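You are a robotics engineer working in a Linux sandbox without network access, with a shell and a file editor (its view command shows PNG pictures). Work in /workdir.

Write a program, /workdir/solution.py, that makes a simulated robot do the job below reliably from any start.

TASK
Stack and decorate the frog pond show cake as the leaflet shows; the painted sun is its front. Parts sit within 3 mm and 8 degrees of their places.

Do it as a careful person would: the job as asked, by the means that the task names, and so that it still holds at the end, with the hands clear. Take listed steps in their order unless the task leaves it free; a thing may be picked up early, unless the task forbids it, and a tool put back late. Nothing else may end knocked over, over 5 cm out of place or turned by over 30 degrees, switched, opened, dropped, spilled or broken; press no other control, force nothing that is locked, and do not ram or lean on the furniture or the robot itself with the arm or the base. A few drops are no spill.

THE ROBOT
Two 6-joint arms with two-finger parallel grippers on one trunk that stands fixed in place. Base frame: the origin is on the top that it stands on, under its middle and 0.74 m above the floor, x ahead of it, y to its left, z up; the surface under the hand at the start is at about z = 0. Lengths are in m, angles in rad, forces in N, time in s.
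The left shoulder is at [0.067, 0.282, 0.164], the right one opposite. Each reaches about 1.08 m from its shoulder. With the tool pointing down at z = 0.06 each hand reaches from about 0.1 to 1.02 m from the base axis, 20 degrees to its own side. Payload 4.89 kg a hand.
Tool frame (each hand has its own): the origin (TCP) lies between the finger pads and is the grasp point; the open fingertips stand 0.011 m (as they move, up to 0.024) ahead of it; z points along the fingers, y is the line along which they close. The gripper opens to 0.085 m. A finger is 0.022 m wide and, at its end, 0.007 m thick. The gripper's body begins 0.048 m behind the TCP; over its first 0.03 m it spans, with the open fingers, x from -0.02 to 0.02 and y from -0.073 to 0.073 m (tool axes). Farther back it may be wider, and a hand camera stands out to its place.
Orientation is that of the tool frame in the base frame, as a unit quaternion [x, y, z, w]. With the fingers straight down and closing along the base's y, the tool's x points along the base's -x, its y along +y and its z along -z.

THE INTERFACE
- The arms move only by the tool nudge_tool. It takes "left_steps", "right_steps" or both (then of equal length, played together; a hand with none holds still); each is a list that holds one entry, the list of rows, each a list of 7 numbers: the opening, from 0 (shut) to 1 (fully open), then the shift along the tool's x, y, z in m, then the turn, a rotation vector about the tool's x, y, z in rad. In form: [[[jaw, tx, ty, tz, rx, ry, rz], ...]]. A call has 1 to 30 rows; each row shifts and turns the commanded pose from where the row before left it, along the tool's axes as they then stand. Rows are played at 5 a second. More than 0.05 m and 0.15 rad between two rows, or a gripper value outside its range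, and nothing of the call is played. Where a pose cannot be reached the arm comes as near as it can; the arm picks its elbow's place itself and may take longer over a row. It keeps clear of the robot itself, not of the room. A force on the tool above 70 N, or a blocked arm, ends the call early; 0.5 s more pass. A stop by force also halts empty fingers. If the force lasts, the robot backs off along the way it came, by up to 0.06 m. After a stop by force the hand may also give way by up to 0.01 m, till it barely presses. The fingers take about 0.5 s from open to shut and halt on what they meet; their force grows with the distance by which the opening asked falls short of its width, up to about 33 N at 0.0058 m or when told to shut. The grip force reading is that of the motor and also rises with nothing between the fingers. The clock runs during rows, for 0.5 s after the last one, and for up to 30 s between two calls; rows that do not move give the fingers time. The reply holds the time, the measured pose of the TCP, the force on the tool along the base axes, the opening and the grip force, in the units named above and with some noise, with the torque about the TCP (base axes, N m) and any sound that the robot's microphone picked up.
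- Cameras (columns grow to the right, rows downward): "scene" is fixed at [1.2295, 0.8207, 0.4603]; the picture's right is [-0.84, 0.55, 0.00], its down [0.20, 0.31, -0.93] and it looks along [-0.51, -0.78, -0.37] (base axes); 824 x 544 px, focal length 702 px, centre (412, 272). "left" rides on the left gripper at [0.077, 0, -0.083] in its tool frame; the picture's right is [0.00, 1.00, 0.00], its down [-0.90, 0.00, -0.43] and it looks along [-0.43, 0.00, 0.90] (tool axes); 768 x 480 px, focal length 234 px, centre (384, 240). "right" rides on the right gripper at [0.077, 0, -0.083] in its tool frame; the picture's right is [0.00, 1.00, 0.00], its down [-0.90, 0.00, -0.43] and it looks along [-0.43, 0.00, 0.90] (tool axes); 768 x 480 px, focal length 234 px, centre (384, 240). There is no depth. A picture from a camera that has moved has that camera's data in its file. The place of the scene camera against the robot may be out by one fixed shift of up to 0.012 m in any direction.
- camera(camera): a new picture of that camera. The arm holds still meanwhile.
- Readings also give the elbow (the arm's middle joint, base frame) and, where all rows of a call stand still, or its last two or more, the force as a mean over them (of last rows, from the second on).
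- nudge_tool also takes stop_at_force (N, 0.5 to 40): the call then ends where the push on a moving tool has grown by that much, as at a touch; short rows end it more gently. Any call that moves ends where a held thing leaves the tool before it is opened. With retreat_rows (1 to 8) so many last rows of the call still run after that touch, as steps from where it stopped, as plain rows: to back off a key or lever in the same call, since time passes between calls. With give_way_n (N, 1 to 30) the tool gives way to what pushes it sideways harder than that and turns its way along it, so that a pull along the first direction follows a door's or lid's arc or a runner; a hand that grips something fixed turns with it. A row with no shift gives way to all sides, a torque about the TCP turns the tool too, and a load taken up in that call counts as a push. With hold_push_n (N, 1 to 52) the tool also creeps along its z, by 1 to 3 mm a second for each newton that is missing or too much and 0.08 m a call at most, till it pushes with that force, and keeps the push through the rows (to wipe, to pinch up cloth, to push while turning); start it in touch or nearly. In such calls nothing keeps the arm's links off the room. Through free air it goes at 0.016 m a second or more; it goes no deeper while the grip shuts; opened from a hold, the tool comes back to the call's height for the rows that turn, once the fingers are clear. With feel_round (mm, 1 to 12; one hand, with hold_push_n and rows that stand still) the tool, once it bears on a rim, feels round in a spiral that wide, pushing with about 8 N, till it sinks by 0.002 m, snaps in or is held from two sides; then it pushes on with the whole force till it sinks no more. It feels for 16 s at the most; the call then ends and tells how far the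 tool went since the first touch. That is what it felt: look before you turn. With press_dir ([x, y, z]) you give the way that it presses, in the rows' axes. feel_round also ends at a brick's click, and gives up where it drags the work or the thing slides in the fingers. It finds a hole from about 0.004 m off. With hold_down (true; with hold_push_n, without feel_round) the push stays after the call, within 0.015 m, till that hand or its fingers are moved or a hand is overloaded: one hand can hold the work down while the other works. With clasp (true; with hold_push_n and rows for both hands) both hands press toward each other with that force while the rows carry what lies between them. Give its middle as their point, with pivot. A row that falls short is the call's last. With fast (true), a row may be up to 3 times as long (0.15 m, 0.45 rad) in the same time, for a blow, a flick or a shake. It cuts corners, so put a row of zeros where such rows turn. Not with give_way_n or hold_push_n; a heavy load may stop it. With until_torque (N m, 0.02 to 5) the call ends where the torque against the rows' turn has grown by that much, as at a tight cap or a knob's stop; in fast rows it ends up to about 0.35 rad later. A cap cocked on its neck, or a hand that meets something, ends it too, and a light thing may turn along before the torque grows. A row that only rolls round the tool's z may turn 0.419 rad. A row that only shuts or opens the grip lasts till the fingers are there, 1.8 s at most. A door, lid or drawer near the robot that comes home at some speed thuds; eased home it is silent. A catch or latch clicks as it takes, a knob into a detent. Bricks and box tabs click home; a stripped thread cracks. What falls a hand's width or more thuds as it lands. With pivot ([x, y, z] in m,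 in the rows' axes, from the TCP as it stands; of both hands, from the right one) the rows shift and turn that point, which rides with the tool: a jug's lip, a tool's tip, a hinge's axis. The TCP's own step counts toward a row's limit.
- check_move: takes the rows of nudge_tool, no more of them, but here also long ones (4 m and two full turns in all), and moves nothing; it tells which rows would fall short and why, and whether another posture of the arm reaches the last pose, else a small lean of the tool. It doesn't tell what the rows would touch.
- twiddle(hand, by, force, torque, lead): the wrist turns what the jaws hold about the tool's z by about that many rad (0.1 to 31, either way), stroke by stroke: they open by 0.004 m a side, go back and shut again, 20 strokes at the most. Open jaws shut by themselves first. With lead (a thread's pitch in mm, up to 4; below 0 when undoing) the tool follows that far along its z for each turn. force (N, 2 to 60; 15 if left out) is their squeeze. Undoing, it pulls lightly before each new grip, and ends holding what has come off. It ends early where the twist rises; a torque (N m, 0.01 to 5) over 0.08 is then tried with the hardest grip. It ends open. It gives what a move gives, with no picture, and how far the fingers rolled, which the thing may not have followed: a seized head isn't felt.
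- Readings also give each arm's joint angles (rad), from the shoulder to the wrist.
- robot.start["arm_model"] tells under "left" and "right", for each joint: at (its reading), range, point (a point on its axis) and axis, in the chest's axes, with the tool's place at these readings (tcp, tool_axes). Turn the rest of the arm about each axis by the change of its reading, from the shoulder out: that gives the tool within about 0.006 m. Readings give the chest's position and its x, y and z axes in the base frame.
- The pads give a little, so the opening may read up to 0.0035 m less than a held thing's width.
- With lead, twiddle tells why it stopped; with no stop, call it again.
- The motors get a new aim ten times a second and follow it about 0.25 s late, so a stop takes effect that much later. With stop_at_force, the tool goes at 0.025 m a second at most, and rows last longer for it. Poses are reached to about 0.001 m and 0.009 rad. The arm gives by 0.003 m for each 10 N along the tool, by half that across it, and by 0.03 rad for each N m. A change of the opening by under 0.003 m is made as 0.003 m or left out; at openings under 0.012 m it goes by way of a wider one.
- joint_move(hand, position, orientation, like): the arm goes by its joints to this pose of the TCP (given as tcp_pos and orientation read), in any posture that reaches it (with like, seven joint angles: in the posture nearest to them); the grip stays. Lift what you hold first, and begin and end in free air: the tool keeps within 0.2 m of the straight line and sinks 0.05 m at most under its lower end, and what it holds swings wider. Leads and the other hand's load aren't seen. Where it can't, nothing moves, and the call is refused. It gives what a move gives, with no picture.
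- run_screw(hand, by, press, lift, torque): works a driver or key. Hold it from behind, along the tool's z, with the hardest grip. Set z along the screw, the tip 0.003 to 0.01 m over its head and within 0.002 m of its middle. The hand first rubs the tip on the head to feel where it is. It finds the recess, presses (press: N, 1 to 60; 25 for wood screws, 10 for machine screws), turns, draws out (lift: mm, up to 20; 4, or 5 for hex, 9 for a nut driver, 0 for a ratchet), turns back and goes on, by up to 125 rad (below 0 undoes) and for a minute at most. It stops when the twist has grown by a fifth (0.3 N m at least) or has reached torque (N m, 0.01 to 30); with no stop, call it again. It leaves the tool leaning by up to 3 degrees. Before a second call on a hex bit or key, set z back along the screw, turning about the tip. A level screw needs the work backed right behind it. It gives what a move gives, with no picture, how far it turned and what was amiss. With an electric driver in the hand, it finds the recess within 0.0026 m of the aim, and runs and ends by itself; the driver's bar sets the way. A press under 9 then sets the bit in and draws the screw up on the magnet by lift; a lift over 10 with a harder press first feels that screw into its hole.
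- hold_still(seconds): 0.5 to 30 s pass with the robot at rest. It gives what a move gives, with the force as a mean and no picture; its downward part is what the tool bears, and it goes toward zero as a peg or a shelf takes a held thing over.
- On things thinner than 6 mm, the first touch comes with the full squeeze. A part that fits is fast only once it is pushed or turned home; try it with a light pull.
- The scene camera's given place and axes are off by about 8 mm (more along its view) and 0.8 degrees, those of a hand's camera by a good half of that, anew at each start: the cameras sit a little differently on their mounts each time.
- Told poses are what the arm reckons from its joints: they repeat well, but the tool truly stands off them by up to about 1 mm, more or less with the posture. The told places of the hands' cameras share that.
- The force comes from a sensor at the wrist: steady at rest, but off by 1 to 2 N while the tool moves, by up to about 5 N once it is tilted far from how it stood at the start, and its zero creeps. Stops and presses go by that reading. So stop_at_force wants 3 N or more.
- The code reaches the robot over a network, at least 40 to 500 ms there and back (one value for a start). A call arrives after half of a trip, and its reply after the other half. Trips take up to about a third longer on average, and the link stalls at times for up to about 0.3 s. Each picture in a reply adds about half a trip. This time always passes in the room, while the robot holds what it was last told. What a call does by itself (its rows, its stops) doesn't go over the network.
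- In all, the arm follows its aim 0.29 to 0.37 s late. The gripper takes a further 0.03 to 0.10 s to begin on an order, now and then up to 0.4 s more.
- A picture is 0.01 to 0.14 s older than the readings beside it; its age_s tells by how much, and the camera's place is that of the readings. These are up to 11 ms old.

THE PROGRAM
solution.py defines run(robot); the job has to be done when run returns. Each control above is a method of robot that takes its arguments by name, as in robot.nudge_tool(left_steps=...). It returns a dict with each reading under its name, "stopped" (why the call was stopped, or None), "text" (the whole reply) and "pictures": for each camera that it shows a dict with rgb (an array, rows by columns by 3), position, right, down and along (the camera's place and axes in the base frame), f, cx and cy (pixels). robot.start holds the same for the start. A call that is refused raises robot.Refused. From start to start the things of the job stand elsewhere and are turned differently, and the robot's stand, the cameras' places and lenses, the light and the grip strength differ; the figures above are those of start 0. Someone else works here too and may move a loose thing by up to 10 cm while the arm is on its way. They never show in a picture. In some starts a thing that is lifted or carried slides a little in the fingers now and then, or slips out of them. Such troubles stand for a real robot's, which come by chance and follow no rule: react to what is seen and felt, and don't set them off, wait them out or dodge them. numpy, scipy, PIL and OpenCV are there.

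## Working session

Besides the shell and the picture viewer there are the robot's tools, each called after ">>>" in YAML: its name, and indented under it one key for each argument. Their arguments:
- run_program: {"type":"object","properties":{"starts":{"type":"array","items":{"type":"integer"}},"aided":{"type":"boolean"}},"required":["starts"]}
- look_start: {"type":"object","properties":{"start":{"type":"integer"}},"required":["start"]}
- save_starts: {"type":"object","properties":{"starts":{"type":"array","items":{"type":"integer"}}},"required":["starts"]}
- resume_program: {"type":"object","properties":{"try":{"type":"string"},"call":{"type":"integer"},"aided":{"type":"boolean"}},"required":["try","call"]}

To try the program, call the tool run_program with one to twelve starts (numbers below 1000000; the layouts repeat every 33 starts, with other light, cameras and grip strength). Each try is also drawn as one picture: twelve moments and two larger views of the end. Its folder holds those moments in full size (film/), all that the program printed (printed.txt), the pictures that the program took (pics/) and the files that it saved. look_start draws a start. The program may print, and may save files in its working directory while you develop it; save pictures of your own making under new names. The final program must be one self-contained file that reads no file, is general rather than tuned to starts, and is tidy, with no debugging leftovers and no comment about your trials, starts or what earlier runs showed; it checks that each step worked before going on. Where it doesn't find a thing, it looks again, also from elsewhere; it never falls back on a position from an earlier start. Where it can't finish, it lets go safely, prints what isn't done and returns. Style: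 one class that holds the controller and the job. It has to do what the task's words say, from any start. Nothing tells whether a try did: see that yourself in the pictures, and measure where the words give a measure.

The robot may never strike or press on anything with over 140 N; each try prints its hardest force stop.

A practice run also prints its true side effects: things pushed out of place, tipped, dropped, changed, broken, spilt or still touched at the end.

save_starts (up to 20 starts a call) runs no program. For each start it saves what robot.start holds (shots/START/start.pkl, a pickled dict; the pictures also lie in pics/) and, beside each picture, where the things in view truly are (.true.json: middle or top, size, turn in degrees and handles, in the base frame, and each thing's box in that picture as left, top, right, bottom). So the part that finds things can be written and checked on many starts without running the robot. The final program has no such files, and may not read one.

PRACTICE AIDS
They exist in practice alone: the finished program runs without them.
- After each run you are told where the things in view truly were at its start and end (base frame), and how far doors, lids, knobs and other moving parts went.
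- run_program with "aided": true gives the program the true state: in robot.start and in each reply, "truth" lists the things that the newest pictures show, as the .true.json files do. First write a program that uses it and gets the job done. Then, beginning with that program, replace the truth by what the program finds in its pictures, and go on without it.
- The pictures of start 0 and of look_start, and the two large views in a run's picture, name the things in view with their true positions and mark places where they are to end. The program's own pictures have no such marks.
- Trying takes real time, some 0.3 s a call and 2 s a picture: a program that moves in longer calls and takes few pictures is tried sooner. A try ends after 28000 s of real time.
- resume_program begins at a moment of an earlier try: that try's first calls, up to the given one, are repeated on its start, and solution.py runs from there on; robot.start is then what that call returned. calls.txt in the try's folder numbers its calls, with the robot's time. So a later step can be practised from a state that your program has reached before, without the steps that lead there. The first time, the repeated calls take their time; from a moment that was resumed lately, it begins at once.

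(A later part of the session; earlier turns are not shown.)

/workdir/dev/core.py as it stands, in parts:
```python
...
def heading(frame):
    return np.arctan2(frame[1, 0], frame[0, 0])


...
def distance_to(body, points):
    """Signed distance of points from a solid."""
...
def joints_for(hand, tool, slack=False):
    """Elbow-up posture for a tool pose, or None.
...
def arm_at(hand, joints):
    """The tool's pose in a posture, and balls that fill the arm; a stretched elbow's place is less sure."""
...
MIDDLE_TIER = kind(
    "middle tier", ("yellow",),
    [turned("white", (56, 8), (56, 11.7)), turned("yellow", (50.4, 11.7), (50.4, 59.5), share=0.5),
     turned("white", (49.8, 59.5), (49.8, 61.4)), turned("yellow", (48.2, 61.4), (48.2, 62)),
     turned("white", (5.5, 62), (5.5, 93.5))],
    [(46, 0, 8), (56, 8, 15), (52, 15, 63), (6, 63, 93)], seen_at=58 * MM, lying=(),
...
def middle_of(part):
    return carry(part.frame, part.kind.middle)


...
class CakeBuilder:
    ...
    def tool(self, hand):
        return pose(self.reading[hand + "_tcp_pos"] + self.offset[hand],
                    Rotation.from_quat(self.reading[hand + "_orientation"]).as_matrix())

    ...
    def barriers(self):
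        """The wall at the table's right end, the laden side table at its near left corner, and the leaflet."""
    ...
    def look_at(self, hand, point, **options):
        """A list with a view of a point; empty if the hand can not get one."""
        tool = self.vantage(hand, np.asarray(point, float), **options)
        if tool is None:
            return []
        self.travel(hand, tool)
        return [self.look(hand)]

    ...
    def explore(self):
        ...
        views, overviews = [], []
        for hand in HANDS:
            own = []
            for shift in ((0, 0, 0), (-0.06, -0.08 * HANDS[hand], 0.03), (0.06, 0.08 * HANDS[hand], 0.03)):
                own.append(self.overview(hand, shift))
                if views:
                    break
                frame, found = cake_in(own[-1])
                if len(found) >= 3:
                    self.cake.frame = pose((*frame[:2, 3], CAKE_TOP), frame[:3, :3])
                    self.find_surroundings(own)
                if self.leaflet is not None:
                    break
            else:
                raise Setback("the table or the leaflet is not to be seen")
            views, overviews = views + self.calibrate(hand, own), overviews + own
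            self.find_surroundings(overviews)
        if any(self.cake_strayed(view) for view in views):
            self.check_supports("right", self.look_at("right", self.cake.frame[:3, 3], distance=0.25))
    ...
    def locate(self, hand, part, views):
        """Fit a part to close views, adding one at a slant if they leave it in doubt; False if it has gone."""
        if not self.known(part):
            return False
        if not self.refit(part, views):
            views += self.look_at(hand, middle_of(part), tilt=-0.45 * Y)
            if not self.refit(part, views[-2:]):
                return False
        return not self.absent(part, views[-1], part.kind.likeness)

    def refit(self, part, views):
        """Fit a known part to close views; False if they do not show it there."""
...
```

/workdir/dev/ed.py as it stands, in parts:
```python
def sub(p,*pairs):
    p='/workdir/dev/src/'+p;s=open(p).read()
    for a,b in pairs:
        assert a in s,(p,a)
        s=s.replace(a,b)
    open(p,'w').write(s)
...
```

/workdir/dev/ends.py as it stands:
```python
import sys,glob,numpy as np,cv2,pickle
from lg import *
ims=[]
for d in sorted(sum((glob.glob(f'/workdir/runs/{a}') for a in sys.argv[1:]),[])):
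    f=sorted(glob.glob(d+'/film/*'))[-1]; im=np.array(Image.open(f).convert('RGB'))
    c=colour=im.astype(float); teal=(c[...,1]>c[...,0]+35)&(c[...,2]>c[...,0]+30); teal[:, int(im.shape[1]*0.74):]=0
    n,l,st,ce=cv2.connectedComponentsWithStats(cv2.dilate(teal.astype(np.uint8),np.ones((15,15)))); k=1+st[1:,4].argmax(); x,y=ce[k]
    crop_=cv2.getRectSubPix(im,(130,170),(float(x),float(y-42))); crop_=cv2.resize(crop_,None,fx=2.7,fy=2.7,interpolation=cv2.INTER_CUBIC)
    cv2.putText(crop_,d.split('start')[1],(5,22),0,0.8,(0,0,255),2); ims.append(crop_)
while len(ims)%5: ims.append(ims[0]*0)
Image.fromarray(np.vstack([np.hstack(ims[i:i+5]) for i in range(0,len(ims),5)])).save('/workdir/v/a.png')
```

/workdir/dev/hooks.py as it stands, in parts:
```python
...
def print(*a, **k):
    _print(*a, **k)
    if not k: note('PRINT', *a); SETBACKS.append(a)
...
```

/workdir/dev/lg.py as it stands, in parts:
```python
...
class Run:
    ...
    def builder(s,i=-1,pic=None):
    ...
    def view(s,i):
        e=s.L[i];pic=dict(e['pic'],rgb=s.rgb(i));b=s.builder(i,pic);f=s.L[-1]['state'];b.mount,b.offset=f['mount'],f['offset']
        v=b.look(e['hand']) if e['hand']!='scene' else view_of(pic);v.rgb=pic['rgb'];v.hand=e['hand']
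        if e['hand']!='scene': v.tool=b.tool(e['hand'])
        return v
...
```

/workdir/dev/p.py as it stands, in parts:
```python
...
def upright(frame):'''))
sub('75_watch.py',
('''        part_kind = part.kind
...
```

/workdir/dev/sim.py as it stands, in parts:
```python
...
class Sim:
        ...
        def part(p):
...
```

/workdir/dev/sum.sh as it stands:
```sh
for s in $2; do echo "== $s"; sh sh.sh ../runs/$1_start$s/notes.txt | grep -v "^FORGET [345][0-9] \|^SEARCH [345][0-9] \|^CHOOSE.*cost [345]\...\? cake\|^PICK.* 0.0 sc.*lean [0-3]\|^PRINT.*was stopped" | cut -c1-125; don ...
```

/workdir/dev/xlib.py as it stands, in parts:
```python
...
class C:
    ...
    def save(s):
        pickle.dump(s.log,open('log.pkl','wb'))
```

View /workdir/v/a.png

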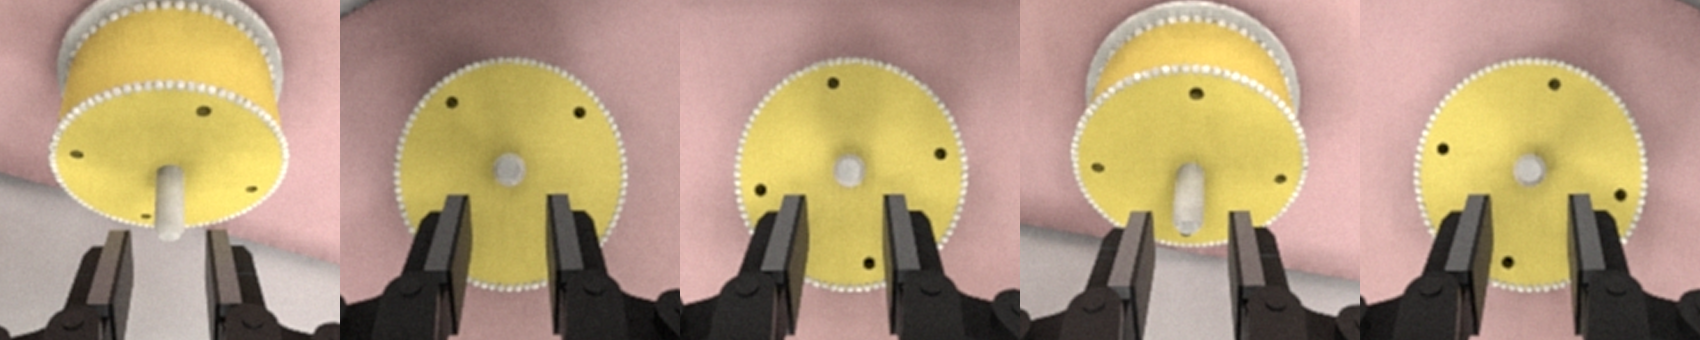

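```bash
cd /workdir/dev; cat > e.py <<'EOF'
from ed import *
sub('75_watch.py',
('''        if len(found) >= 3:
            part.frame = frame
        return len(found) >= 3''','''        if len(found) >= 2:
            part.frame = frame
        return len(found) >= 2'''),
('''            views += self.look_at(hand, middle_of(part), tilt=-0.45 * Y)
''','''            views += (self.look_at(hand, middle_of(part), tilt=-0.45 * Y)
                      or self.look_at(hand, middle_of(part), yaws=(0, 1.2, -1.2), unlike=self.tool(hand)[:3, 1]))
'''),
("adding one at a slant if they leave it in doubt","adding one from elsewhere if they leave it in doubt"))
EOF
python e.py; sh mk.sh m4.py; awk 'length>120' core.py; python - <<'EOF'
from lg import *
r=Run('030_start114')
for i in (75,78,81,84,87,90,93):
    b=r.builder(i); b.mount,b.offset=r.L[-1]['state']['mount'],r.L[-1]['state']['offset']
    p=[q for q in b.parts if q.kind is MIDDLE_TIER][0]
    print(i,b.refit(p,[r.view(i)]),p.frame[:3,3],round(np.degrees(heading(p.frame))%90,1))
EOF
sh sum.sh 030 "168 110 113" | grep -A7 "^PRINT.*left the\|^==\|STOP.*left the" | cut -c1-130 | head -50
```

```text
75 True [ 0.6586 -0.4107 -0.0002] 10.5
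78 True [ 0.659  -0.4107 -0.0002] 10.7
81 True [ 0.659  -0.4106 -0.0001] 10.7
84 True [ 0.6592 -0.4105 -0.0001] 10.5
87 True [ 0.6588 -0.4104 -0.    ] 10.6
90 True [ 0.6584 -0.4107 -0.0001] 10.7
93 True [ 0.6588 -0.4108 -0.    ] 10.6
== 168
CHOOSE right pillar [ 688.9 -221.1   10.7] 89.7 cost 19.21 TABLE cpu 37
PICK 46-56 pic22 right pillar [ 688.6 -220.4   10.5] 90.0 sc 0.87 lean 135 spin 90 gap 19.1 Fz 0.4
PICK 65-73 pic25 right pillar [ 576.1 -196.6   10.5] 90.0 sc 0.86 lean 60 spin 90 gap 19.1 Fz 0.4
PICK 107-118 pic33 right pillar [980.1 -41.8   0. ] 0.0 sc 0.71 lean 45 spin 90 gap 19.5 Fz -1.0
  call 355 STOP stopped in row 4 (right hand): the held thing left the tool; the commanded pose is now the measured one
FORGET 356 pic78 middle tier [ 627.7 -277.8   90.8] 0.93
SEARCH 360 pic80 missing [] t 831
CHOOSE left frog [931.2 385.7  12.2] 4.5 cost 23.04 BOARD cpu 130
PRINT setback: there is no grip on the frog
CHOOSE left frog [939.  386.4  18.4] 95.4 cost 14.33 TABLE cpu 134
PICK 410-421 pic92 left frog [937.9 385.7  20.2] 95.4 sc 0.86 lean 120 spin 169 gap 34.3 Fz 1.1
CHOOSE left frog [874.4 485.6  20.9] 95.0 cost 5.45 BOARD cpu 142
--
== 110
PICK 198-206 pic52 left water lily [817.4 407.1   1.4] 65.0 sc 0.67 lean 45 spin 90 gap 28.0 Fz -0.7
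  call 207 STOP stopped in row 16 (left hand): the held thing left the tool; the commanded pose is now the measured one
FORGET 208 pic52 water lily [738.  237.2 136.7] 0.67
SEARCH 212 pic54 missing [] t 491
CHOOSE left water lily [677.7 463.9  35. ] 179.5 cost 8.15 TABLE cpu 105
PICK 212-220 pic56 left water lily [677.4 463.4  35. ] 180.0 sc 0.73 lean 120 spin 90 gap 6.0 Fz -0.2
CHOOSE left water lily [731.1 255.5  38.3] 89.5 cost 12.85 TABLE cpu 124
PICK 247-258 pic63 left water lily [731.4 255.4  38.7] 90.0 sc 0.7 lean 90 spin 90 gap 27.2 Fz -1.2
      2 FORGET 266 pic65 water lily [695.7 495.8   5.3] 0.7
--
== 113
CHOOSE left frog [555.4 278.4  20.7] 97.4 cost 5.86 BOARD cpu 134
PICK 391-403 pic86 left frog [556.  278.7  15.7] 95.5 sc 0.81 lean 45 spin -135 gap 34.3 Fz 0.3
  conf True pic89 0.89 [-0.   0.4  0. ] BOARD t 945
  call 436 STOP stopped in row 11 (left hand): the held thing left the tool; the commanded pose is now the measured one
FORGET 437 pic91 frog [749.4 274.2 181.4] 0.94
SEARCH 441 pic93 missing [] t 976
PICK 515-526 pic110 right candle [ 875.8 -133.8   11.6] 0.0 sc 0.66 lean 5 spin 90 gap 10.1 Fz -1.1
cpu 184 sim 1257.5 calls 563 pics 118
```

>>> run_program:
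  starts: [117,118,119,120,121,122,123,124,125,126,127,128]

```text
start 117: the program ran to its end; ended at 1191 s after 548 calls; force stops 0; side effects: none; picture: runs/031_start117/film.png
truly, at the start (base frame, m): show cake base middle [0.785, 0.055, 0.041], turned 90.0 degrees; middle cake tier middle [0.637, -0.34, 0.047], turned -128.0 degrees; small cake tier middle [0.91, -0.275, 0.023], turned 91.0 degrees; cake candle middle [0.842, -0.193, 0.043], turned 91.0 degrees; cake candle middle [0.841, -0.139, 0.043], turned 91.0 degrees; cake candle middle [0.788, -0.194, 0.043], turned 91.0 degrees; cake candle middle [0.787, -0.14, 0.043], turned 91.0 degrees; cake pillar middle [0.94, -0.069, 0.034], turned -82.0 degrees; cake pillar middle [0.63, -0.025, 0.034], turned -15.0 degrees; cake pillar middle [0.628, 0.049, 0.034], turned -18.0 degrees; cake pillar middle [0.944, -0.211, 0.034], turned 157.0 degrees; sugar lily pad middle [0.632, 0.114, 0.014], turned 4.0 degrees; sugar lily pad middle [0.96, 0.377, 0.014], turned 85.0 degrees; sugar lily pad middle [0.92, 0.492, 0.014], turned 27.0 degrees; sugar water lily middle [0.881, 0.17, 0.018], turned 88.0 degrees; sugar water lily middle [0.999, 0.243, 0.018], turned -143.0 degrees
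truly, at the end (base frame, m): show cake base middle [0.786, 0.055, 0.041], turned 90.0 degrees; middle cake tier middle [0.786, 0.056, 0.171], turned -90.0 degrees; small cake tier middle [0.786, 0.056, 0.209], turned 91.0 degrees; cake candle middle [0.746, 0.057, 0.204], turned 106.0 degrees; cake candle middle [0.786, 0.096, 0.204], turned 16.0 degrees; cake candle middle [0.825, 0.056, 0.204], turned 46.0 degrees; cake pillar middle [0.814, 0.083, 0.098], turned -84.0 degrees; cake pillar middle [0.757, 0.027, 0.098], turned -14.0 degrees; cake pillar middle [0.758, 0.084, 0.098], turned -17.0 degrees; cake pillar middle [0.814, 0.027, 0.098], turned 131.0 degrees; sugar lily pad middle [0.859, 0.079, 0.078], turned 52.0 degrees; sugar lily pad middle [0.831, -0.007, 0.078], turned 24.0 degrees; sugar lily pad middle [0.785, 0.132, 0.078], turned -3.0 degrees; sugar water lily middle [0.831, 0.118, 0.082], turned 45.0 degrees; sugar water lily middle [0.859, 0.031, 0.082], turned -146.0 degrees; sugar frog middle [0.786, 0.057, 0.243], turned 89.0 degrees
setback: the left hand was stopped: stopped in row 6 (left hand): the held thing left the tool; the commanded pose is now the measured one

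start 118: the program ran to its end; ended at 1197 s after 483 calls; force stops 0; side effects: none; picture: runs/031_start118/film.png
truly, at the start (base frame, m): show cake base middle [0.786, 0.035, 0.041], turned 89.0 degrees; middle cake tier middle [0.68, -0.286, 0.047], turned -94.0 degrees; small cake tier middle [0.915, -0.266, 0.023], turned 143.0 degrees; cake candle middle [0.855, -0.183, 0.043], turned 89.0 degrees; cake candle middle [0.856, -0.129, 0.043], turned 89.0 degrees; cake candle middle [0.801, -0.182, 0.043], turned 89.0 degrees; cake candle middle [0.802, -0.128, 0.043], turned 89.0 degrees; cake pillar middle [0.962, -0.174, 0.034], turned 49.0 degrees; cake pillar middle [0.62, 0.172, 0.034], turned -35.0 degrees; cake pillar middle [0.583, -0.217, 0.034], turned -10.0 degrees; cake pillar middle [0.638, -0.152, 0.034], turned 133.0 degrees; sugar lily pad middle [0.976, 0.054, 0.014], turned -157.0 degrees; sugar lily pad middle [0.633, 0.284, 0.014], turned -90.0 degrees; sugar lily pad middle [0.597, 0.38, 0.014], turned -131.0 degrees; sugar water lily middle [0.962, 0.314, 0.018], turned 40.0 degrees; sugar water lily middle [0.972, 0.467, 0.018], turned 101.0 degrees
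truly, at the end (base frame, m): show cake base middle [0.786, 0.035, 0.041], turned 89.0 degrees; middle cake tier middle [0.786, 0.035, 0.171], turned -91.0 degrees; small cake tier middle [0.786, 0.036, 0.209], turned 143.0 degrees; cake candle middle [0.826, 0.034, 0.204], turned 103.0 degrees; cake candle middle [0.745, 0.036, 0.204], turned 103.0 degrees; cake candle middle [0.786, -0.005, 0.204], turned 133.0 degrees; cake candle middle [0.786, 0.076, 0.204], turned 13.0 degrees; cake pillar middle [0.814, 0.006, 0.098], turned 48.0 degrees; cake pillar middle [0.814, 0.063, 0.098], turned -18.0 degrees; cake pillar middle [0.757, 0.007, 0.098], turned -10.0 degrees; cake pillar middle [0.758, 0.063, 0.098], turned 134.0 degrees; sugar lily pad middle [0.831, -0.028, 0.078], turned -135.0 degrees; sugar lily pad middle [0.787, 0.112, 0.078], turned -76.0 degrees; sugar lily pad middle [0.859, 0.058, 0.078], turned -177.0 degrees; sugar water lily middle [0.859, 0.01, 0.082], turned 31.0 degrees; sugar water lily middle [0.832, 0.097, 0.082], turned 36.0 degrees

start 119: the program ran to its end; ended at 1154 s after 492 calls; force stops 0; side effects: none; picture: runs/031_start119/film.png
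truly, at the start (base frame, m): show cake base middle [0.787, -0.018, 0.041], turned 87.0 degrees; middle cake tier middle [0.73, -0.395, 0.047], turned -7.0 degrees; small cake tier middle [0.956, -0.219, 0.023], turned -13.0 degrees; cake candle middle [0.876, -0.237, 0.043], turned 90.0 degrees; cake candle middle [0.876, -0.183, 0.043], turned 90.0 degrees; cake candle middle [0.822, -0.237, 0.043], turned 90.0 degrees; cake candle middle [0.822, -0.183, 0.043], turned 90.0 degrees; cake pillar middle [0.626, -0.184, 0.034], turned 140.0 degrees; cake pillar middle [0.944, -0.281, 0.034], turned -90.0 degrees; cake pillar middle [0.598, -0.268, 0.034], turned 120.0 degrees; cake pillar middle [0.629, 0.06, 0.034], turned 175.0 degrees; sugar lily pad middle [0.628, 0.272, 0.014], turned -168.0 degrees; sugar lily pad middle [0.921, 0.14, 0.014], turned 88.0 degrees; sugar lily pad middle [0.825, 0.45, 0.014], turned 92.0 degrees; sugar water lily middle [0.766, 0.158, 0.009], turned -159.0 degrees; sugar water lily middle [0.657, 0.401, 0.018], turned 97.0 degrees
truly, at the end (base frame, m): show cake base middle [0.787, -0.018, 0.041], turned 88.0 degrees; middle cake tier middle [0.786, -0.017, 0.171], turned 89.0 degrees; small cake tier middle [0.786, -0.018, 0.209], turned -15.0 degrees; cake candle middle [0.827, -0.018, 0.204], turned 44.0 degrees; cake candle middle [0.785, -0.057, 0.204], turned -151.0 degrees; cake candle middle [0.787, 0.023, 0.204], turned 134.0 degrees; cake candle middle [0.746, -0.016, 0.204], turned 45.0 degrees; cake pillar middle [0.759, 0.012, 0.098], turned 137.0 degrees; cake pillar middle [0.814, -0.047, 0.098], turned -93.0 degrees; cake pillar middle [0.757, -0.044, 0.098], turned 118.0 degrees; cake pillar middle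 [0.815, 0.009, 0.098], turned 172.0 degrees; sugar lily pad middle [0.79, 0.059, 0.078], turned -156.0 degrees; sugar lily pad middle [0.861, 0.003, 0.078], turned 116.0 degrees; sugar lily pad middle [0.829, -0.082, 0.078], turned -15.0 degrees; sugar water lily middle [0.834, 0.043, 0.082], turned -123.0 degrees; sugar water lily middle [0.858, -0.044, 0.082], turned 49.0 degrees

start 120: the program ran to its end; ended at 1212 s after 494 calls; force stops 0; side effects: none; picture: runs/031_start120/film.png
truly, at the start (base frame, m): show cake base middle [0.785, 0.055, 0.041], turned 90.0 degrees; middle cake tier middle [0.66, -0.362, 0.047], turned 22.0 degrees; small cake tier middle [0.868, -0.313, 0.023], turned 103.0 degrees; cake candle middle [0.884, -0.198, 0.043], turned 95.0 degrees; cake candle middle [0.879, -0.144, 0.043], turned 95.0 degrees; cake candle middle [0.83, -0.202, 0.043], turned 95.0 degrees; cake candle middle [0.826, -0.149, 0.043], turned 95.0 degrees; cake pillar middle [0.958, -0.198, 0.034], turned 90.0 degrees; cake pillar middle [0.69, -0.097, 0.034], turned -127.0 degrees; cake pillar middle [0.667, -0.214, 0.034], turned 18.0 degrees; cake pillar middle [0.892, -0.406, 0.034], turned 32.0 degrees; sugar lily pad middle [0.75, 0.492, 0.014], turned 148.0 degrees; sugar lily pad middle [0.963, 0.053, 0.014], turned -31.0 degrees; sugar lily pad middle [0.807, 0.451, 0.014], turned 12.0 degrees; sugar water lily middle [0.887, 0.456, 0.018], turned -171.0 degrees; sugar water lily middle [0.655, 0.225, 0.018], turned -72.0 degrees
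truly, at the end (base frame, m): show cake base middle [0.785, 0.055, 0.041], turned 90.0 degrees; middle cake tier middle [0.784, 0.055, 0.171], turned -180.0 degrees; small cake tier middle [0.785, 0.055, 0.209], turned 119.0 degrees; cake candle middle [0.784, 0.096, 0.204], turned 129.0 degrees; cake candle middle [0.744, 0.055, 0.204], turned 110.0 degrees; cake candle middle [0.784, 0.015, 0.204], turned -144.0 degrees; cake candle middle [0.825, 0.056, 0.204], turned 51.0 degrees; cake pillar middle [0.813, 0.027, 0.098], turned 90.0 degrees; cake pillar middle [0.813, 0.083, 0.098], turned -67.0 degrees; cake pillar middle [0.757, 0.083, 0.098], turned 18.0 degrees; cake pillar middle [0.757, 0.027, 0.098], turned 32.0 degrees; sugar lily pad middle [0.785, 0.132, 0.078], turned 163.0 degrees; sugar lily pad middle [0.83, -0.007, 0.078], turned 90.0 degrees; sugar lily pad middle [0.858, 0.079, 0.078], turned -18.0 degrees; sugar water lily middle [0.858, 0.031, 0.082], turned -173.0 degrees; sugar water lily middle [0.785, -0.022, 0.082], turned -43.0 degrees

start 121: the program ran to its end; ended at 1299 s after 521 calls; force stops 0; side effects: none; picture: runs/031_start121/film.png
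truly, at the start (base frame, m): show cake base middle [0.74, 0.065, 0.041], turned 88.0 degrees; middle cake tier middle [0.656, -0.328, 0.047], turned 93.0 degrees; small cake tier middle [0.925, -0.108, 0.023], turned -108.0 degrees; cake candle middle [0.839, -0.162, 0.043], turned 91.0 degrees; cake candle middle [0.838, -0.108, 0.043], turned 91.0 degrees; cake candle middle [0.785, -0.163, 0.043], turned 91.0 degrees; cake candle middle [0.784, -0.109, 0.043], turned 91.0 degrees; cake pillar middle [0.78, -0.253, 0.034], turned 6.0 degrees; cake pillar middle [0.585, -0.011, 0.034], turned -123.0 degrees; cake pillar middle [0.596, -0.089, 0.034], turned 147.0 degrees; cake pillar middle [0.811, -0.312, 0.034], turned 29.0 degrees; sugar lily pad middle [0.912, 0.047, 0.014], turned -49.0 degrees; sugar lily pad middle [0.579, 0.199, 0.014], turned 143.0 degrees; sugar lily pad middle [0.806, 0.436, 0.014], turned -76.0 degrees; sugar water lily middle [0.688, 0.496, 0.018], turned 99.0 degrees; sugar water lily middle [0.579, 0.337, 0.018], turned -78.0 degrees
truly, at the end (base frame, m): show cake base middle [0.74, 0.065, 0.041], turned 88.0 degrees; middle cake tier middle [0.739, 0.064, 0.171], turned 179.0 degrees; small cake tier middle [0.739, 0.064, 0.209], turned -107.0 degrees; cake candle middle [0.74, 0.103, 0.204], turned 120.0 degrees; cake candle middle [0.699, 0.064, 0.204], turned 104.0 degrees; cake candle middle [0.779, 0.063, 0.204], turned 105.0 degrees; cake candle middle [0.738, 0.023, 0.204], turned -150.0 degrees; cake pillar middle [0.711, 0.037, 0.098], turned 4.0 degrees; cake pillar middle [0.769, 0.091, 0.098], turned 175.0 degrees; cake pillar middle [0.712, 0.093, 0.098], turned 146.0 degrees; cake pillar middle [0.767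, 0.035, 0.098], turned 27.0 degrees; sugar lily pad middle [0.783, 0.0, 0.078], turned -118.0 degrees; sugar lily pad middle [0.814, 0.086, 0.078], turned 141.0 degrees; sugar lily pad middle [0.742, 0.141, 0.078], turned -78.0 degrees; sugar water lily middle [0.787, 0.125, 0.082], turned -67.0 degrees; sugar water lily middle [0.812, 0.038, 0.082], turned 10.0 degrees
setback: the lily pad is not where it was

start 122: the program ran to its end; ended at 1106 s after 492 calls; force stops 0; side effects: none; picture: runs/031_start122/film.png
truly, at the start (base frame, m): show cake base middle [0.744, 0.059, 0.041], turned 90.0 degrees; middle cake tier middle [0.759, -0.346, 0.047], turned 126.0 degrees; small cake tier middle [0.892, -0.319, 0.023], turned -24.0 degrees; cake candle middle [0.893, -0.203, 0.043], turned 89.0 degrees; cake candle middle [0.894, -0.149, 0.043], turned 89.0 degrees; cake candle middle [0.839, -0.202, 0.043], turned 89.0 degrees; cake candle middle [0.84, -0.148, 0.043], turned 89.0 degrees; cake pillar middle [0.588, -0.293, 0.034], turned 127.0 degrees; cake pillar middle [0.931, -0.028, 0.034], turned -101.0 degrees; cake pillar middle [0.984, -0.103, 0.034], turned 46.0 degrees; cake pillar middle [0.639, -0.111, 0.034], turned -10.0 degrees; sugar lily pad middle [0.917, 0.096, 0.014], turned -70.0 degrees; sugar lily pad middle [0.617, 0.233, 0.014], turned 64.0 degrees; sugar lily pad middle [0.647, 0.344, 0.014], turned -45.0 degrees; sugar water lily middle [0.985, 0.33, 0.018], turned 21.0 degrees; sugar water lily middle [0.913, 0.158, 0.018], turned -23.0 degrees
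truly, at the end (base frame, m): show cake base middle [0.744, 0.059, 0.041], turned 90.0 degrees; middle cake tier middle [0.744, 0.058, 0.171], turned -179.0 degrees; small cake tier middle [0.744, 0.058, 0.209], turned -23.0 degrees; cake candle middle [0.783, 0.059, 0.204], turned 120.0 degrees; cake candle middle [0.745, 0.018, 0.204], turned 134.0 degrees; cake candle middle [0.744, 0.098, 0.204], turned 120.0 degrees; cake candle middle [0.703, 0.058, 0.204], turned 104.0 degrees; cake pillar middle [0.716, 0.031, 0.098], turned 128.0 degrees; cake pillar middle [0.716, 0.087, 0.098], turned -101.0 degrees; cake pillar middle [0.771, 0.087, 0.098], turned 47.0 degrees; cake pillar middle [0.772, 0.032, 0.098], turned -11.0 degrees; sugar lily pad middle [0.817, 0.082, 0.078], turned -56.0 degrees; sugar lily pad middle [0.744, 0.137, 0.078], turned 46.0 degrees; sugar lily pad middle [0.789, -0.004, 0.078], turned -46.0 degrees; sugar water lily middle [0.789, 0.122, 0.082], turned -26.0 degrees; sugar water lily middle [0.744, -0.018, 0.082], turned -8.0 degrees

start 123: the program ran to its end; ended at 1234 s after 498 calls; force stops 0; side effects: none; picture: runs/031_start123/film.png
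truly, at the start (base frame, m): show cake base middle [0.616, 0.06, 0.041], turned 165.0 degrees; middle cake tier middle [0.448, -0.418, 0.047], turned -65.0 degrees; small cake tier middle [0.776, -0.203, 0.023], turned -65.0 degrees; cake candle middle [0.678, -0.224, 0.043], turned 79.0 degrees; cake candle middle [0.689, -0.171, 0.043], turned 79.0 degrees; cake candle middle [0.625, -0.213, 0.043], turned 79.0 degrees; cake candle middle [0.636, -0.16, 0.043], turned 79.0 degrees; cake pillar middle [0.636, -0.406, 0.034], turned -94.0 degrees; cake pillar middle [0.53, -0.315, 0.034], turned 110.0 degrees; cake pillar middle [0.777, -0.334, 0.034], turned 5.0 degrees; cake pillar middle [0.449, -0.216, 0.034], turned 151.0 degrees; sugar lily pad middle [0.382, 0.353, 0.014], turned -27.0 degrees; sugar lily pad middle [0.756, 0.405, 0.014], turned 33.0 degrees; sugar lily pad middle [0.773, 0.322, 0.014], turned -151.0 degrees; sugar water lily middle [0.618, 0.49, 0.018], turned 95.0 degrees; sugar water lily middle [0.437, 0.185, 0.018], turned 79.0 degrees
truly, at the end (base frame, m): show cake base middle [0.616, 0.06, 0.041], turned 165.0 degrees; middle cake tier middle [0.616, 0.062, 0.171], turned 75.0 degrees; small cake tier middle [0.616, 0.061, 0.209], turned -66.0 degrees; cake candle middle [0.654, 0.051, 0.204], turned 33.0 degrees; cake candle middle [0.606, 0.023, 0.204], turned 168.0 degrees; cake candle middle [0.627, 0.1, 0.204], turned 94.0 degrees; cake candle middle [0.578, 0.072, 0.204], turned 93.0 degrees; cake pillar middle [0.636, 0.026, 0.098], turned -50.0 degrees; cake pillar middle [0.65, 0.08, 0.098], turned 109.0 degrees; cake pillar middle [0.582, 0.041, 0.098], turned 5.0 degrees; cake pillar middle [0.596, 0.095, 0.098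], turned 151.0 degrees; sugar lily pad middle [0.612, 0.137, 0.078], turned -12.0 degrees; sugar lily pad middle [0.542, 0.08, 0.078], turned -41.0 degrees; sugar lily pad middle [0.687, 0.088, 0.078], turned -150.0 degrees; sugar water lily middle [0.567, 0.12, 0.082], turned 65.0 degrees; sugar water lily middle [0.658, 0.125, 0.082], turned -12.0 degrees

start 124: the program ran to its end; ended at 1031 s after 483 calls; force stops 0; side effects: none; picture: runs/031_start124/film.png
truly, at the start (base frame, m): show cake base middle [0.648, 0.049, 0.041], turned -179.0 degrees; middle cake tier middle [0.714, -0.337, 0.047], turned -102.0 degrees; small cake tier middle [0.858, -0.302, 0.023], turned -67.0 degrees; cake candle middle [0.771, -0.195, 0.043], turned 88.0 degrees; cake candle middle [0.773, -0.141, 0.043], turned 88.0 degrees; cake candle middle [0.717, -0.193, 0.043], turned 88.0 degrees; cake candle middle [0.719, -0.139, 0.043], turned 88.0 degrees; cake pillar middle [0.846, 0.06, 0.034], turned -176.0 degrees; cake pillar middle [0.504, -0.265, 0.034], turned -132.0 degrees; cake pillar middle [0.841, -0.155, 0.034], turned 14.0 degrees; cake pillar middle [0.892, -0.2, 0.034], turned -77.0 degrees; sugar lily pad middle [0.488, 0.38, 0.014], turned 105.0 degrees; sugar lily pad middle [0.753, 0.21, 0.014], turned -26.0 degrees; sugar lily pad middle [0.78, 0.462, 0.014], turned 84.0 degrees; sugar water lily middle [0.808, 0.12, 0.018], turned -111.0 degrees; sugar water lily middle [0.541, 0.448, 0.018], turned 26.0 degrees
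truly, at the end (base frame, m): show cake base middle [0.648, 0.048, 0.041], turned -179.0 degrees; middle cake tier middle [0.648, 0.049, 0.171], turned -178.0 degrees; small cake tier middle [0.647, 0.048, 0.209], turned -67.0 degrees; cake candle middle [0.687, 0.05, 0.204], turned 59.0 degrees; cake candle middle [0.649, 0.009, 0.204], turned -165.0 degrees; cake candle middle [0.646, 0.089, 0.204], turned 120.0 degrees; cake candle middle [0.607, 0.047, 0.204], turned 105.0 degrees; cake pillar middle [0.619, 0.076, 0.098], turned -176.0 degrees; cake pillar middle [0.62, 0.02, 0.098], turned -132.0 degrees; cake pillar middle [0.675, 0.077, 0.098], turned 15.0 degrees; cake pillar middle [0.677, 0.021, 0.098], turned -77.0 degrees; sugar lily pad middle [0.709, 0.095, 0.078], turned 122.0 degrees; sugar lily pad middle [0.623, 0.121, 0.078], turned -25.0 degrees; sugar lily pad middle [0.57, 0.048, 0.078], turned 101.0 degrees; sugar water lily middle [0.725, 0.05, 0.082], turned -78.0 degrees; sugar water lily middle [0.585, 0.092, 0.082], turned -18.0 degrees

start 125: the program ran to its end; ended at 1119 s after 464 calls; force stops 0; side effects: none; picture: runs/031_start125/film.png
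truly, at the start (base frame, m): show cake base middle [0.631, 0.075, 0.041], turned -85.0 degrees; middle cake tier middle [0.458, -0.398, 0.047], turned -154.0 degrees; small cake tier middle [0.701, -0.279, 0.023], turned 143.0 degrees; cake candle middle [0.676, -0.187, 0.043], turned 90.0 degrees; cake candle middle [0.676, -0.133, 0.043], turned 90.0 degrees; cake candle middle [0.622, -0.187, 0.043], turned 90.0 degrees; cake candle middle [0.622, -0.133, 0.043], turned 90.0 degrees; cake pillar middle [0.446, -0.169, 0.034], turned 63.0 degrees; cake pillar middle [0.717, -0.349, 0.034], turned -167.0 degrees; cake pillar middle [0.469, -0.068, 0.034], turned 172.0 degrees; cake pillar middle [0.785, -0.119, 0.034], turned 159.0 degrees; sugar lily pad middle [0.767, 0.251, 0.014], turned -11.0 degrees; sugar lily pad middle [0.427, 0.272, 0.014], turned -158.0 degrees; sugar lily pad middle [0.632, 0.506, 0.014], turned 108.0 degrees; sugar water lily middle [0.769, 0.306, 0.018], turned 167.0 degrees; sugar water lily middle [0.382, 0.403, 0.018], turned 171.0 degrees
truly, at the end (base frame, m): show cake base middle [0.631, 0.075, 0.041], turned -85.0 degrees; middle cake tier middle [0.63, 0.076, 0.171], turned 95.0 degrees; small cake tier middle [0.63, 0.076, 0.209], turned 147.0 degrees; cake candle middle [0.627, 0.116, 0.204], turned -160.0 degrees; cake candle middle [0.635, 0.036, 0.204], turned -160.0 degrees; cake candle middle [0.67, 0.08, 0.204], turned 66.0 degrees; cake candle middle [0.59, 0.072, 0.204], turned 66.0 degrees; cake pillar middle [0.661, 0.05, 0.098], turned 68.0 degrees; cake pillar middle [0.605, 0.044, 0.098], turned -162.0 degrees; cake pillar middle [0.6, 0.1, 0.098], turned 176.0 degrees; cake pillar middle [0.656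, 0.106, 0.098], turned 164.0 degrees; sugar lily pad middle [0.559, 0.045, 0.078], turned -5.0 degrees; sugar lily pad middle [0.58, 0.133, 0.078], turned 117.0 degrees; sugar lily pad middle [0.638, -0.002, 0.078], turned 129.0 degrees; sugar water lily middle [0.623, 0.152, 0.082], turned 83.0 degrees; sugar water lily middle [0.591, 0.01, 0.082], turned 27.0 degrees

start 126: the program ran to its end; ended at 1271 s after 570 calls; force stops 0; side effects: none; picture: runs/031_start126/film.png
truly, at the start (base frame, m): show cake base middle [0.794, 0.002, 0.041], turned 3.0 degrees; middle cake tier middle [0.911, -0.439, 0.047], turned 107.0 degrees; small cake tier middle [1.008, -0.225, 0.023], turned 45.0 degrees; cake candle middle [0.831, -0.242, 0.043], turned 87.0 degrees; cake candle middle [0.834, -0.188, 0.043], turned 87.0 degrees; cake candle middle [0.777, -0.239, 0.043], turned 87.0 degrees; cake candle middle [0.78, -0.185, 0.043], turned 87.0 degrees; cake pillar middle [0.676, -0.43, 0.034], turned 96.0 degrees; cake pillar middle [0.639, -0.128, 0.034], turned -96.0 degrees; cake pillar middle [0.788, -0.344, 0.034], turned 97.0 degrees; cake pillar middle [0.903, -0.293, 0.034], turned -49.0 degrees; sugar lily pad middle [0.96, 0.168, 0.014], turned 143.0 degrees; sugar lily pad middle [0.971, -0.008, 0.014], turned -97.0 degrees; sugar lily pad middle [0.799, 0.378, 0.021], turned -66.0 degrees; sugar water lily middle [0.716, 0.418, 0.018], turned -121.0 degrees; sugar water lily middle [0.947, 0.26, 0.018], turned 33.0 degrees
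truly, at the end (base frame, m): show cake base middle [0.794, 0.002, 0.041], turned 3.0 degrees; middle cake tier middle [0.794, 0.004, 0.171], turned -178.0 degrees; small cake tier middle [0.794, 0.003, 0.209], turned 47.0 degrees; cake candle middle [0.834, 0.006, 0.204], turned 44.0 degrees; cake candle middle [0.796, -0.036, 0.204], turned -131.0 degrees; cake candle middle [0.793, 0.043, 0.204], turned 119.0 degrees; cake candle middle [0.755, 0.002, 0.204], turned 59.0 degrees; cake pillar middle [0.767, -0.026, 0.098], turned 113.0 degrees; cake pillar middle [0.821, 0.032, 0.098], turned -64.0 degrees; cake pillar middle [0.764, 0.03, 0.098], turned 99.0 degrees; cake pillar middle [0.823, -0.024, 0.098], turned -61.0 degrees; sugar lily pad middle [0.734, -0.046, 0.078], turned 146.0 degrees; sugar lily pad middle [0.871, 0.006, 0.078], turned -143.0 degrees; sugar lily pad middle [0.821, -0.07, 0.078], turned 66.0 degrees; sugar water lily middle [0.858, -0.039, 0.082], turned -102.0 degrees; sugar water lily middle [0.716, -0.001, 0.082], turned 6.0 degrees
setback: the lily pad can not be placed with this grip
setback: what the hand closed on is not as wide as a water lily

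start 127: the program ran to its end; ended at 1153 s after 528 calls; force stops 0; side effects: none; picture: runs/031_start127/film.png
truly, at the start (base frame, m): show cake base middle [0.694, 0.049, 0.041], turned 86.0 degrees; middle cake tier middle [0.648, -0.369, 0.047], turned 29.0 degrees; small cake tier middle [0.918, -0.237, 0.023], turned 177.0 degrees; cake candle middle [0.737, -0.18, 0.043], turned 88.0 degrees; cake candle middle [0.739, -0.126, 0.043], turned 88.0 degrees; cake candle middle [0.683, -0.178, 0.043], turned 88.0 degrees; cake candle middle [0.685, -0.124, 0.043], turned 88.0 degrees; cake pillar middle [0.858, -0.266, 0.034], turned 155.0 degrees; cake pillar middle [0.811, -0.186, 0.034], turned 149.0 degrees; cake pillar middle [0.914, -0.153, 0.034], turned 87.0 degrees; cake pillar middle [0.806, -0.235, 0.034], turned 43.0 degrees; sugar lily pad middle [0.763, 0.492, 0.014], turned 104.0 degrees; sugar lily pad middle [0.904, 0.13, 0.014], turned -93.0 degrees; sugar lily pad middle [0.755, 0.206, 0.009], turned 2.0 degrees; sugar water lily middle [0.818, 0.164, 0.018], turned 153.0 degrees; sugar water lily middle [0.887, -0.014, 0.018], turned 104.0 degrees
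truly, at the end (base frame, m): show cake base middle [0.694, 0.049, 0.041], turned 86.0 degrees; middle cake tier middle [0.693, 0.049, 0.171], turned -95.0 degrees; small cake tier middle [0.693, 0.049, 0.209], turned 172.0 degrees; cake candle middle [0.732, 0.045, 0.204], turned 38.0 degrees; cake candle middle [0.69, 0.008, 0.204], turned 100.0 degrees; cake candle middle [0.696, 0.088, 0.204], turned 129.0 degrees; cake candle middle [0.653, 0.052, 0.204], turned 100.0 degrees; cake pillar middle [0.72, 0.019, 0.098], turned 151.0 degrees; cake pillar middle [0.723, 0.075, 0.098], turned 145.0 degrees; cake pillar middle [0.667, 0.078, 0.098], turned 65.0 degrees; cake pillar middle [0.663, 0.023, 0.098], turned 42.0 degrees; sugar lily pad middle [0.734, -0.016, 0.078], turned 145.0 degrees; sugar lily pad middle [0.768, 0.067, 0.078], turned 80.0 degrees; sugar lily pad middle [0.699, 0.126, 0.078], turned -24.0 degrees; sugar water lily middle [0.743, 0.108, 0.082], turned 41.0 degrees; sugar water lily middle [0.688, -0.028, 0.082], turned 114.0 degrees
setback: the lily pad is not where it was
setback: the lily pad is not where it was

start 128: the program ran to its end; ended at 1324 s after 595 calls; force stops 0; side effects: none; picture: runs/031_start128/film.png
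truly, at the start (base frame, m): show cake base middle [0.815, 0.029, 0.041], turned 179.0 degrees; middle cake tier middle [0.682, -0.307, 0.047], turned 160.0 degrees; small cake tier middle [0.976, -0.239, 0.023], turned 140.0 degrees; cake candle middle [0.876, -0.187, 0.043], turned 90.0 degrees; cake candle middle [0.876, -0.133, 0.043], turned 90.0 degrees; cake candle middle [0.822, -0.187, 0.043], turned 90.0 degrees; cake candle middle [0.822, -0.133, 0.043], turned 90.0 degrees; cake pillar middle [0.802, -0.287, 0.034], turned 139.0 degrees; cake pillar middle [0.626, -0.059, 0.034], turned 163.0 degrees; cake pillar middle [0.868, -0.406, 0.034], turned 173.0 degrees; cake pillar middle [0.905, -0.292, 0.034], turned 151.0 degrees; sugar lily pad middle [0.849, 0.199, 0.014], turned 12.0 degrees; sugar lily pad middle [0.949, 0.198, 0.014], turned 179.0 degrees; sugar lily pad middle [0.976, 0.092, 0.014], turned -111.0 degrees; sugar water lily middle [0.98, 0.307, 0.018], turned -113.0 degrees; sugar water lily middle [0.673, 0.194, 0.018], turned 114.0 degrees
truly, at the end (base frame, m): show cake base middle [0.815, 0.029, 0.041], turned 179.0 degrees; middle cake tier middle [0.814, 0.029, 0.171], turned 179.0 degrees; small cake tier middle [0.814, 0.028, 0.209], turned 139.0 degrees; cake candle middle [0.854, 0.028, 0.204], turned 103.0 degrees; cake candle middle [0.774, 0.029, 0.204], turned 119.0 degrees; cake candle middle [0.815, 0.068, 0.204], turned -2.0 degrees; cake pillar middle [0.787, 0.058, 0.098], turned 138.0 degrees; cake pillar middle [0.843, 0.056, 0.098], turned -123.0 degrees; cake pillar middle [0.786, 0.001, 0.098], turned 172.0 degrees; cake pillar middle [0.842, 0.0, 0.098], turned 149.0 degrees; sugar lily pad middle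 [0.738, 0.03, 0.078], turned 25.0 degrees; sugar lily pad middle [0.793, 0.102, 0.078], turned 148.0 degrees; sugar lily pad middle [0.878, 0.073, 0.078], turned -28.0 degrees; sugar water lily middle [0.753, 0.075, 0.082], turned -140.0 degrees; sugar water lily middle [0.84, 0.102, 0.082], turned 74.0 degrees; sugar water lily middle [0.892, 0.027, 0.082], turned -177.0 degrees
setback: the left hand was stopped: stopped in row 6 (left hand): the arm was blocked (upper arm on something outside); the commanded pose is now the measured one
setback: the left hand was stopped: stopped in row 3 (left hand): the arm was blocked (upper arm on something outside); the commanded pose is now the measured one
setback: the water lily is not where it was
```

```bash
cd /workdir/dev; python ends.py '031_*'; python -c "
from PIL import Image
im=Image.open('/workdir/v/a.png'); im.resize((im.width*3//4,im.height*3//4),Image.LANCZOS).save('/workdir/v/a.png')"; grep -B4 -A6 "STOP.*blocked" ../runs/031_start128/notes.txt | grep -v "^PRINT\|refit True" | cut -c1-130 | head -24
```

```text
CHOOSE left lily pad [976.7  92.6   0. ] 0.0 cost 12.89 cake cpu 104
UNBLOCK left   12.9 cpu 104
  call 194 STOP stopped in row 6 (left hand): the arm was blocked (upper arm on something outside); the commanded pose is now the 
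CHOOSE left lily pad [976.8  92.7   0. ] 0.0 cost 12.72 cake cpu 106
  call 202 STOP stopped in row 3 (left hand): the arm was blocked (upper arm on something outside); the commanded pose is now the 
CHOOSE left lily pad [976.8  92.4   0. ] 0.0 cost 37.65 TABLE cpu 110
PICK 203-214 pic51 left lily pad [977.1  92.7   0. ] 0.0 sc 0.9 lean 45 spin 90 gap 30.4 Fz 0.4
  aim True [0. 0. 0.]
```

View /workdir/v/a.png

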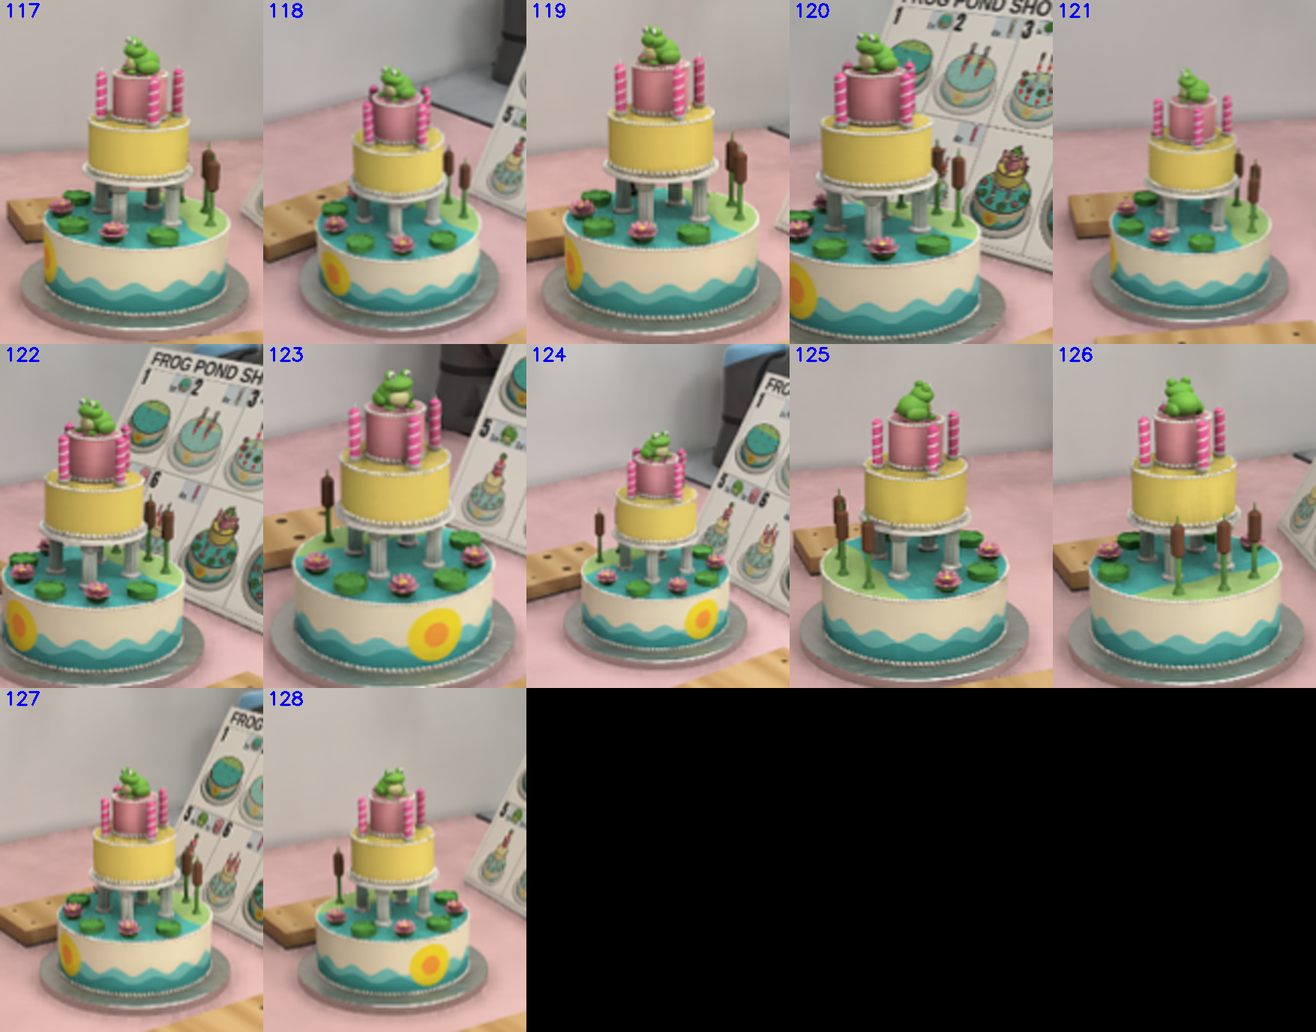

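```bash
cd /workdir/dev; grep -n "LEAFLET\|NOPLAN\|UNBLOCK" ../runs/031_start128/notes.txt | cut -c1-140; sed -n '/def push_leaflet/,/# ---/p' src/80_job.py; grep -l "arm was blocked" ../runs/02[5-9]*/notes.txt ../runs/03*/notes.txt; python - <<'EOF'
from lg import *
r=Run('031_start128')
for i in range(43,52):
    e=r.L[i]; b=r.builder(i); h=e['hand']; j=joints_for(h,b.tool(h),slack=True)
    arm=arm_at(h,j)[1]; D=np.array([distance_to(s,arm[:,:3])-arm[:,3] for s in b.barriers()])
    print(i,e['n'],h,e['by'][-3:],b.tool(h)[:3,3].round(3),j[:3].round(2),(D.min(1)*1e3).round(0),b.leaflet.frame[:2,3].round(3),round(np.degrees(heading(b.leaflet.frame)),1),b.leaflet.doubt)
EOF
```

```text
54:NOPLAN
56:NOPLAN
57:NOPLAN
59:LEAFLET left [ 0.0283 -0.0277  0.    ] [ 11.9 -27.9   0. ] -4.2 0.002416880646263747
61:UNBLOCK left   12.9 cpu 104
    def push_leaflet(self, hand, start, way):
        """Push the leaflet from a pose beside it, and see where it has gone."""
        leaflet, run_up = self.leaflet, 0.008 * unit(way)
        self.set_opening(hand, 0.002)
        self.travel(hand, backed(start, 0.06))
        self.move(hand, line(self.tool(hand), start, 0.012), stop_at_force=8)
        self.play(hand, line(start, shifted(start, run_up + way), 0.005), stop_at_force=15)
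        leaflet.frame = pushed(leaflet.frame, HANDS[hand], ((self.tool(hand) - start)[:3, 3] - run_up) * (1, 1, 0))
        clear = shifted(self.tool(hand), -1.5 * run_up)
        self.move(hand, line(self.tool(hand), clear, 0.012) + line(clear, backed(clear, 0.06), 0.012))
        for shift in ((0, 0, 0), (0.06, 0, 0.03), (0.03, -0.1 * HANDS[hand], 0.03)):
            seen = find_leaflet(self.overview(hand, shift), self.table.frame, self.table.half, self.cake.frame)
            if seen and seen.doubt < 0.015:
                leaflet.frame, leaflet.doubt = seen.frame, seen.doubt
                break

    # ------------------------------------------------------------ picking
../runs/031_start128/notes.txt
43 179 left ['unblock', 'look_at', 'look'] [0.936 0.119 0.126] [-0.19  0.94  0.96] [630. 182.  72. 271. 251.] [0.549 0.021] 0.6 0.0020114653763392276
44 181 left ['unblock', 'look_at', 'look'] [0.937 0.092 0.129] [-0.22  0.96  0.9 ] [603. 181.  66. 269. 246.] [0.549 0.021] 0.6 0.0020114653763392276
45 188 left ['push_leaflet', 'overview', 'look'] [0.646 0.149 0.41 ] [-0.23  0.36  0.97] [647. 181. 287. 333. 335.] [ 0.561 -0.005] -4.0 0.0020114653763392276
46 190 left ['pick', 'watch', 'look'] [0.936 0.118 0.127] [-0.19  0.93  0.96] [630. 182.  89. 275. 268.] [ 0.561 -0.006] -3.6 0.002416880646263747
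47 192 left ['pick', 'watch', 'look'] [0.955 0.114 0.078] [-0.11  1.04  0.87] [659. 183.  45. 259. 241.] [ 0.561 -0.006] -3.6 0.002416880646263747
48 197 left ['pick', 'watch', 'look'] [0.936 0.119 0.126] [-0.19  0.93  0.97] [630. 182.  90. 274. 268.] [ 0.561 -0.006] -3.6 0.002416880646263747
49 199 left ['pick', 'watch', 'look'] [0.954 0.114 0.078] [-0.11  1.04  0.87] [659. 183.  45. 261. 241.] [ 0.561 -0.006] -3.6 0.002416880646263747
50 205 left ['pick', 'watch', 'look'] [0.936 0.119 0.126] [-0.18  0.93  0.97] [631. 182.  89. 274. 268.] [ 0.561 -0.006] -3.6 0.002416880646263747
51 207 left ['pick', 'watch', 'look'] [0.952 0.134 0.064] [-0.01  1.06  0.99] [712. 184.  38. 229. 241.] [ 0.561 -0.006] -3.6 0.002416880646263747
```

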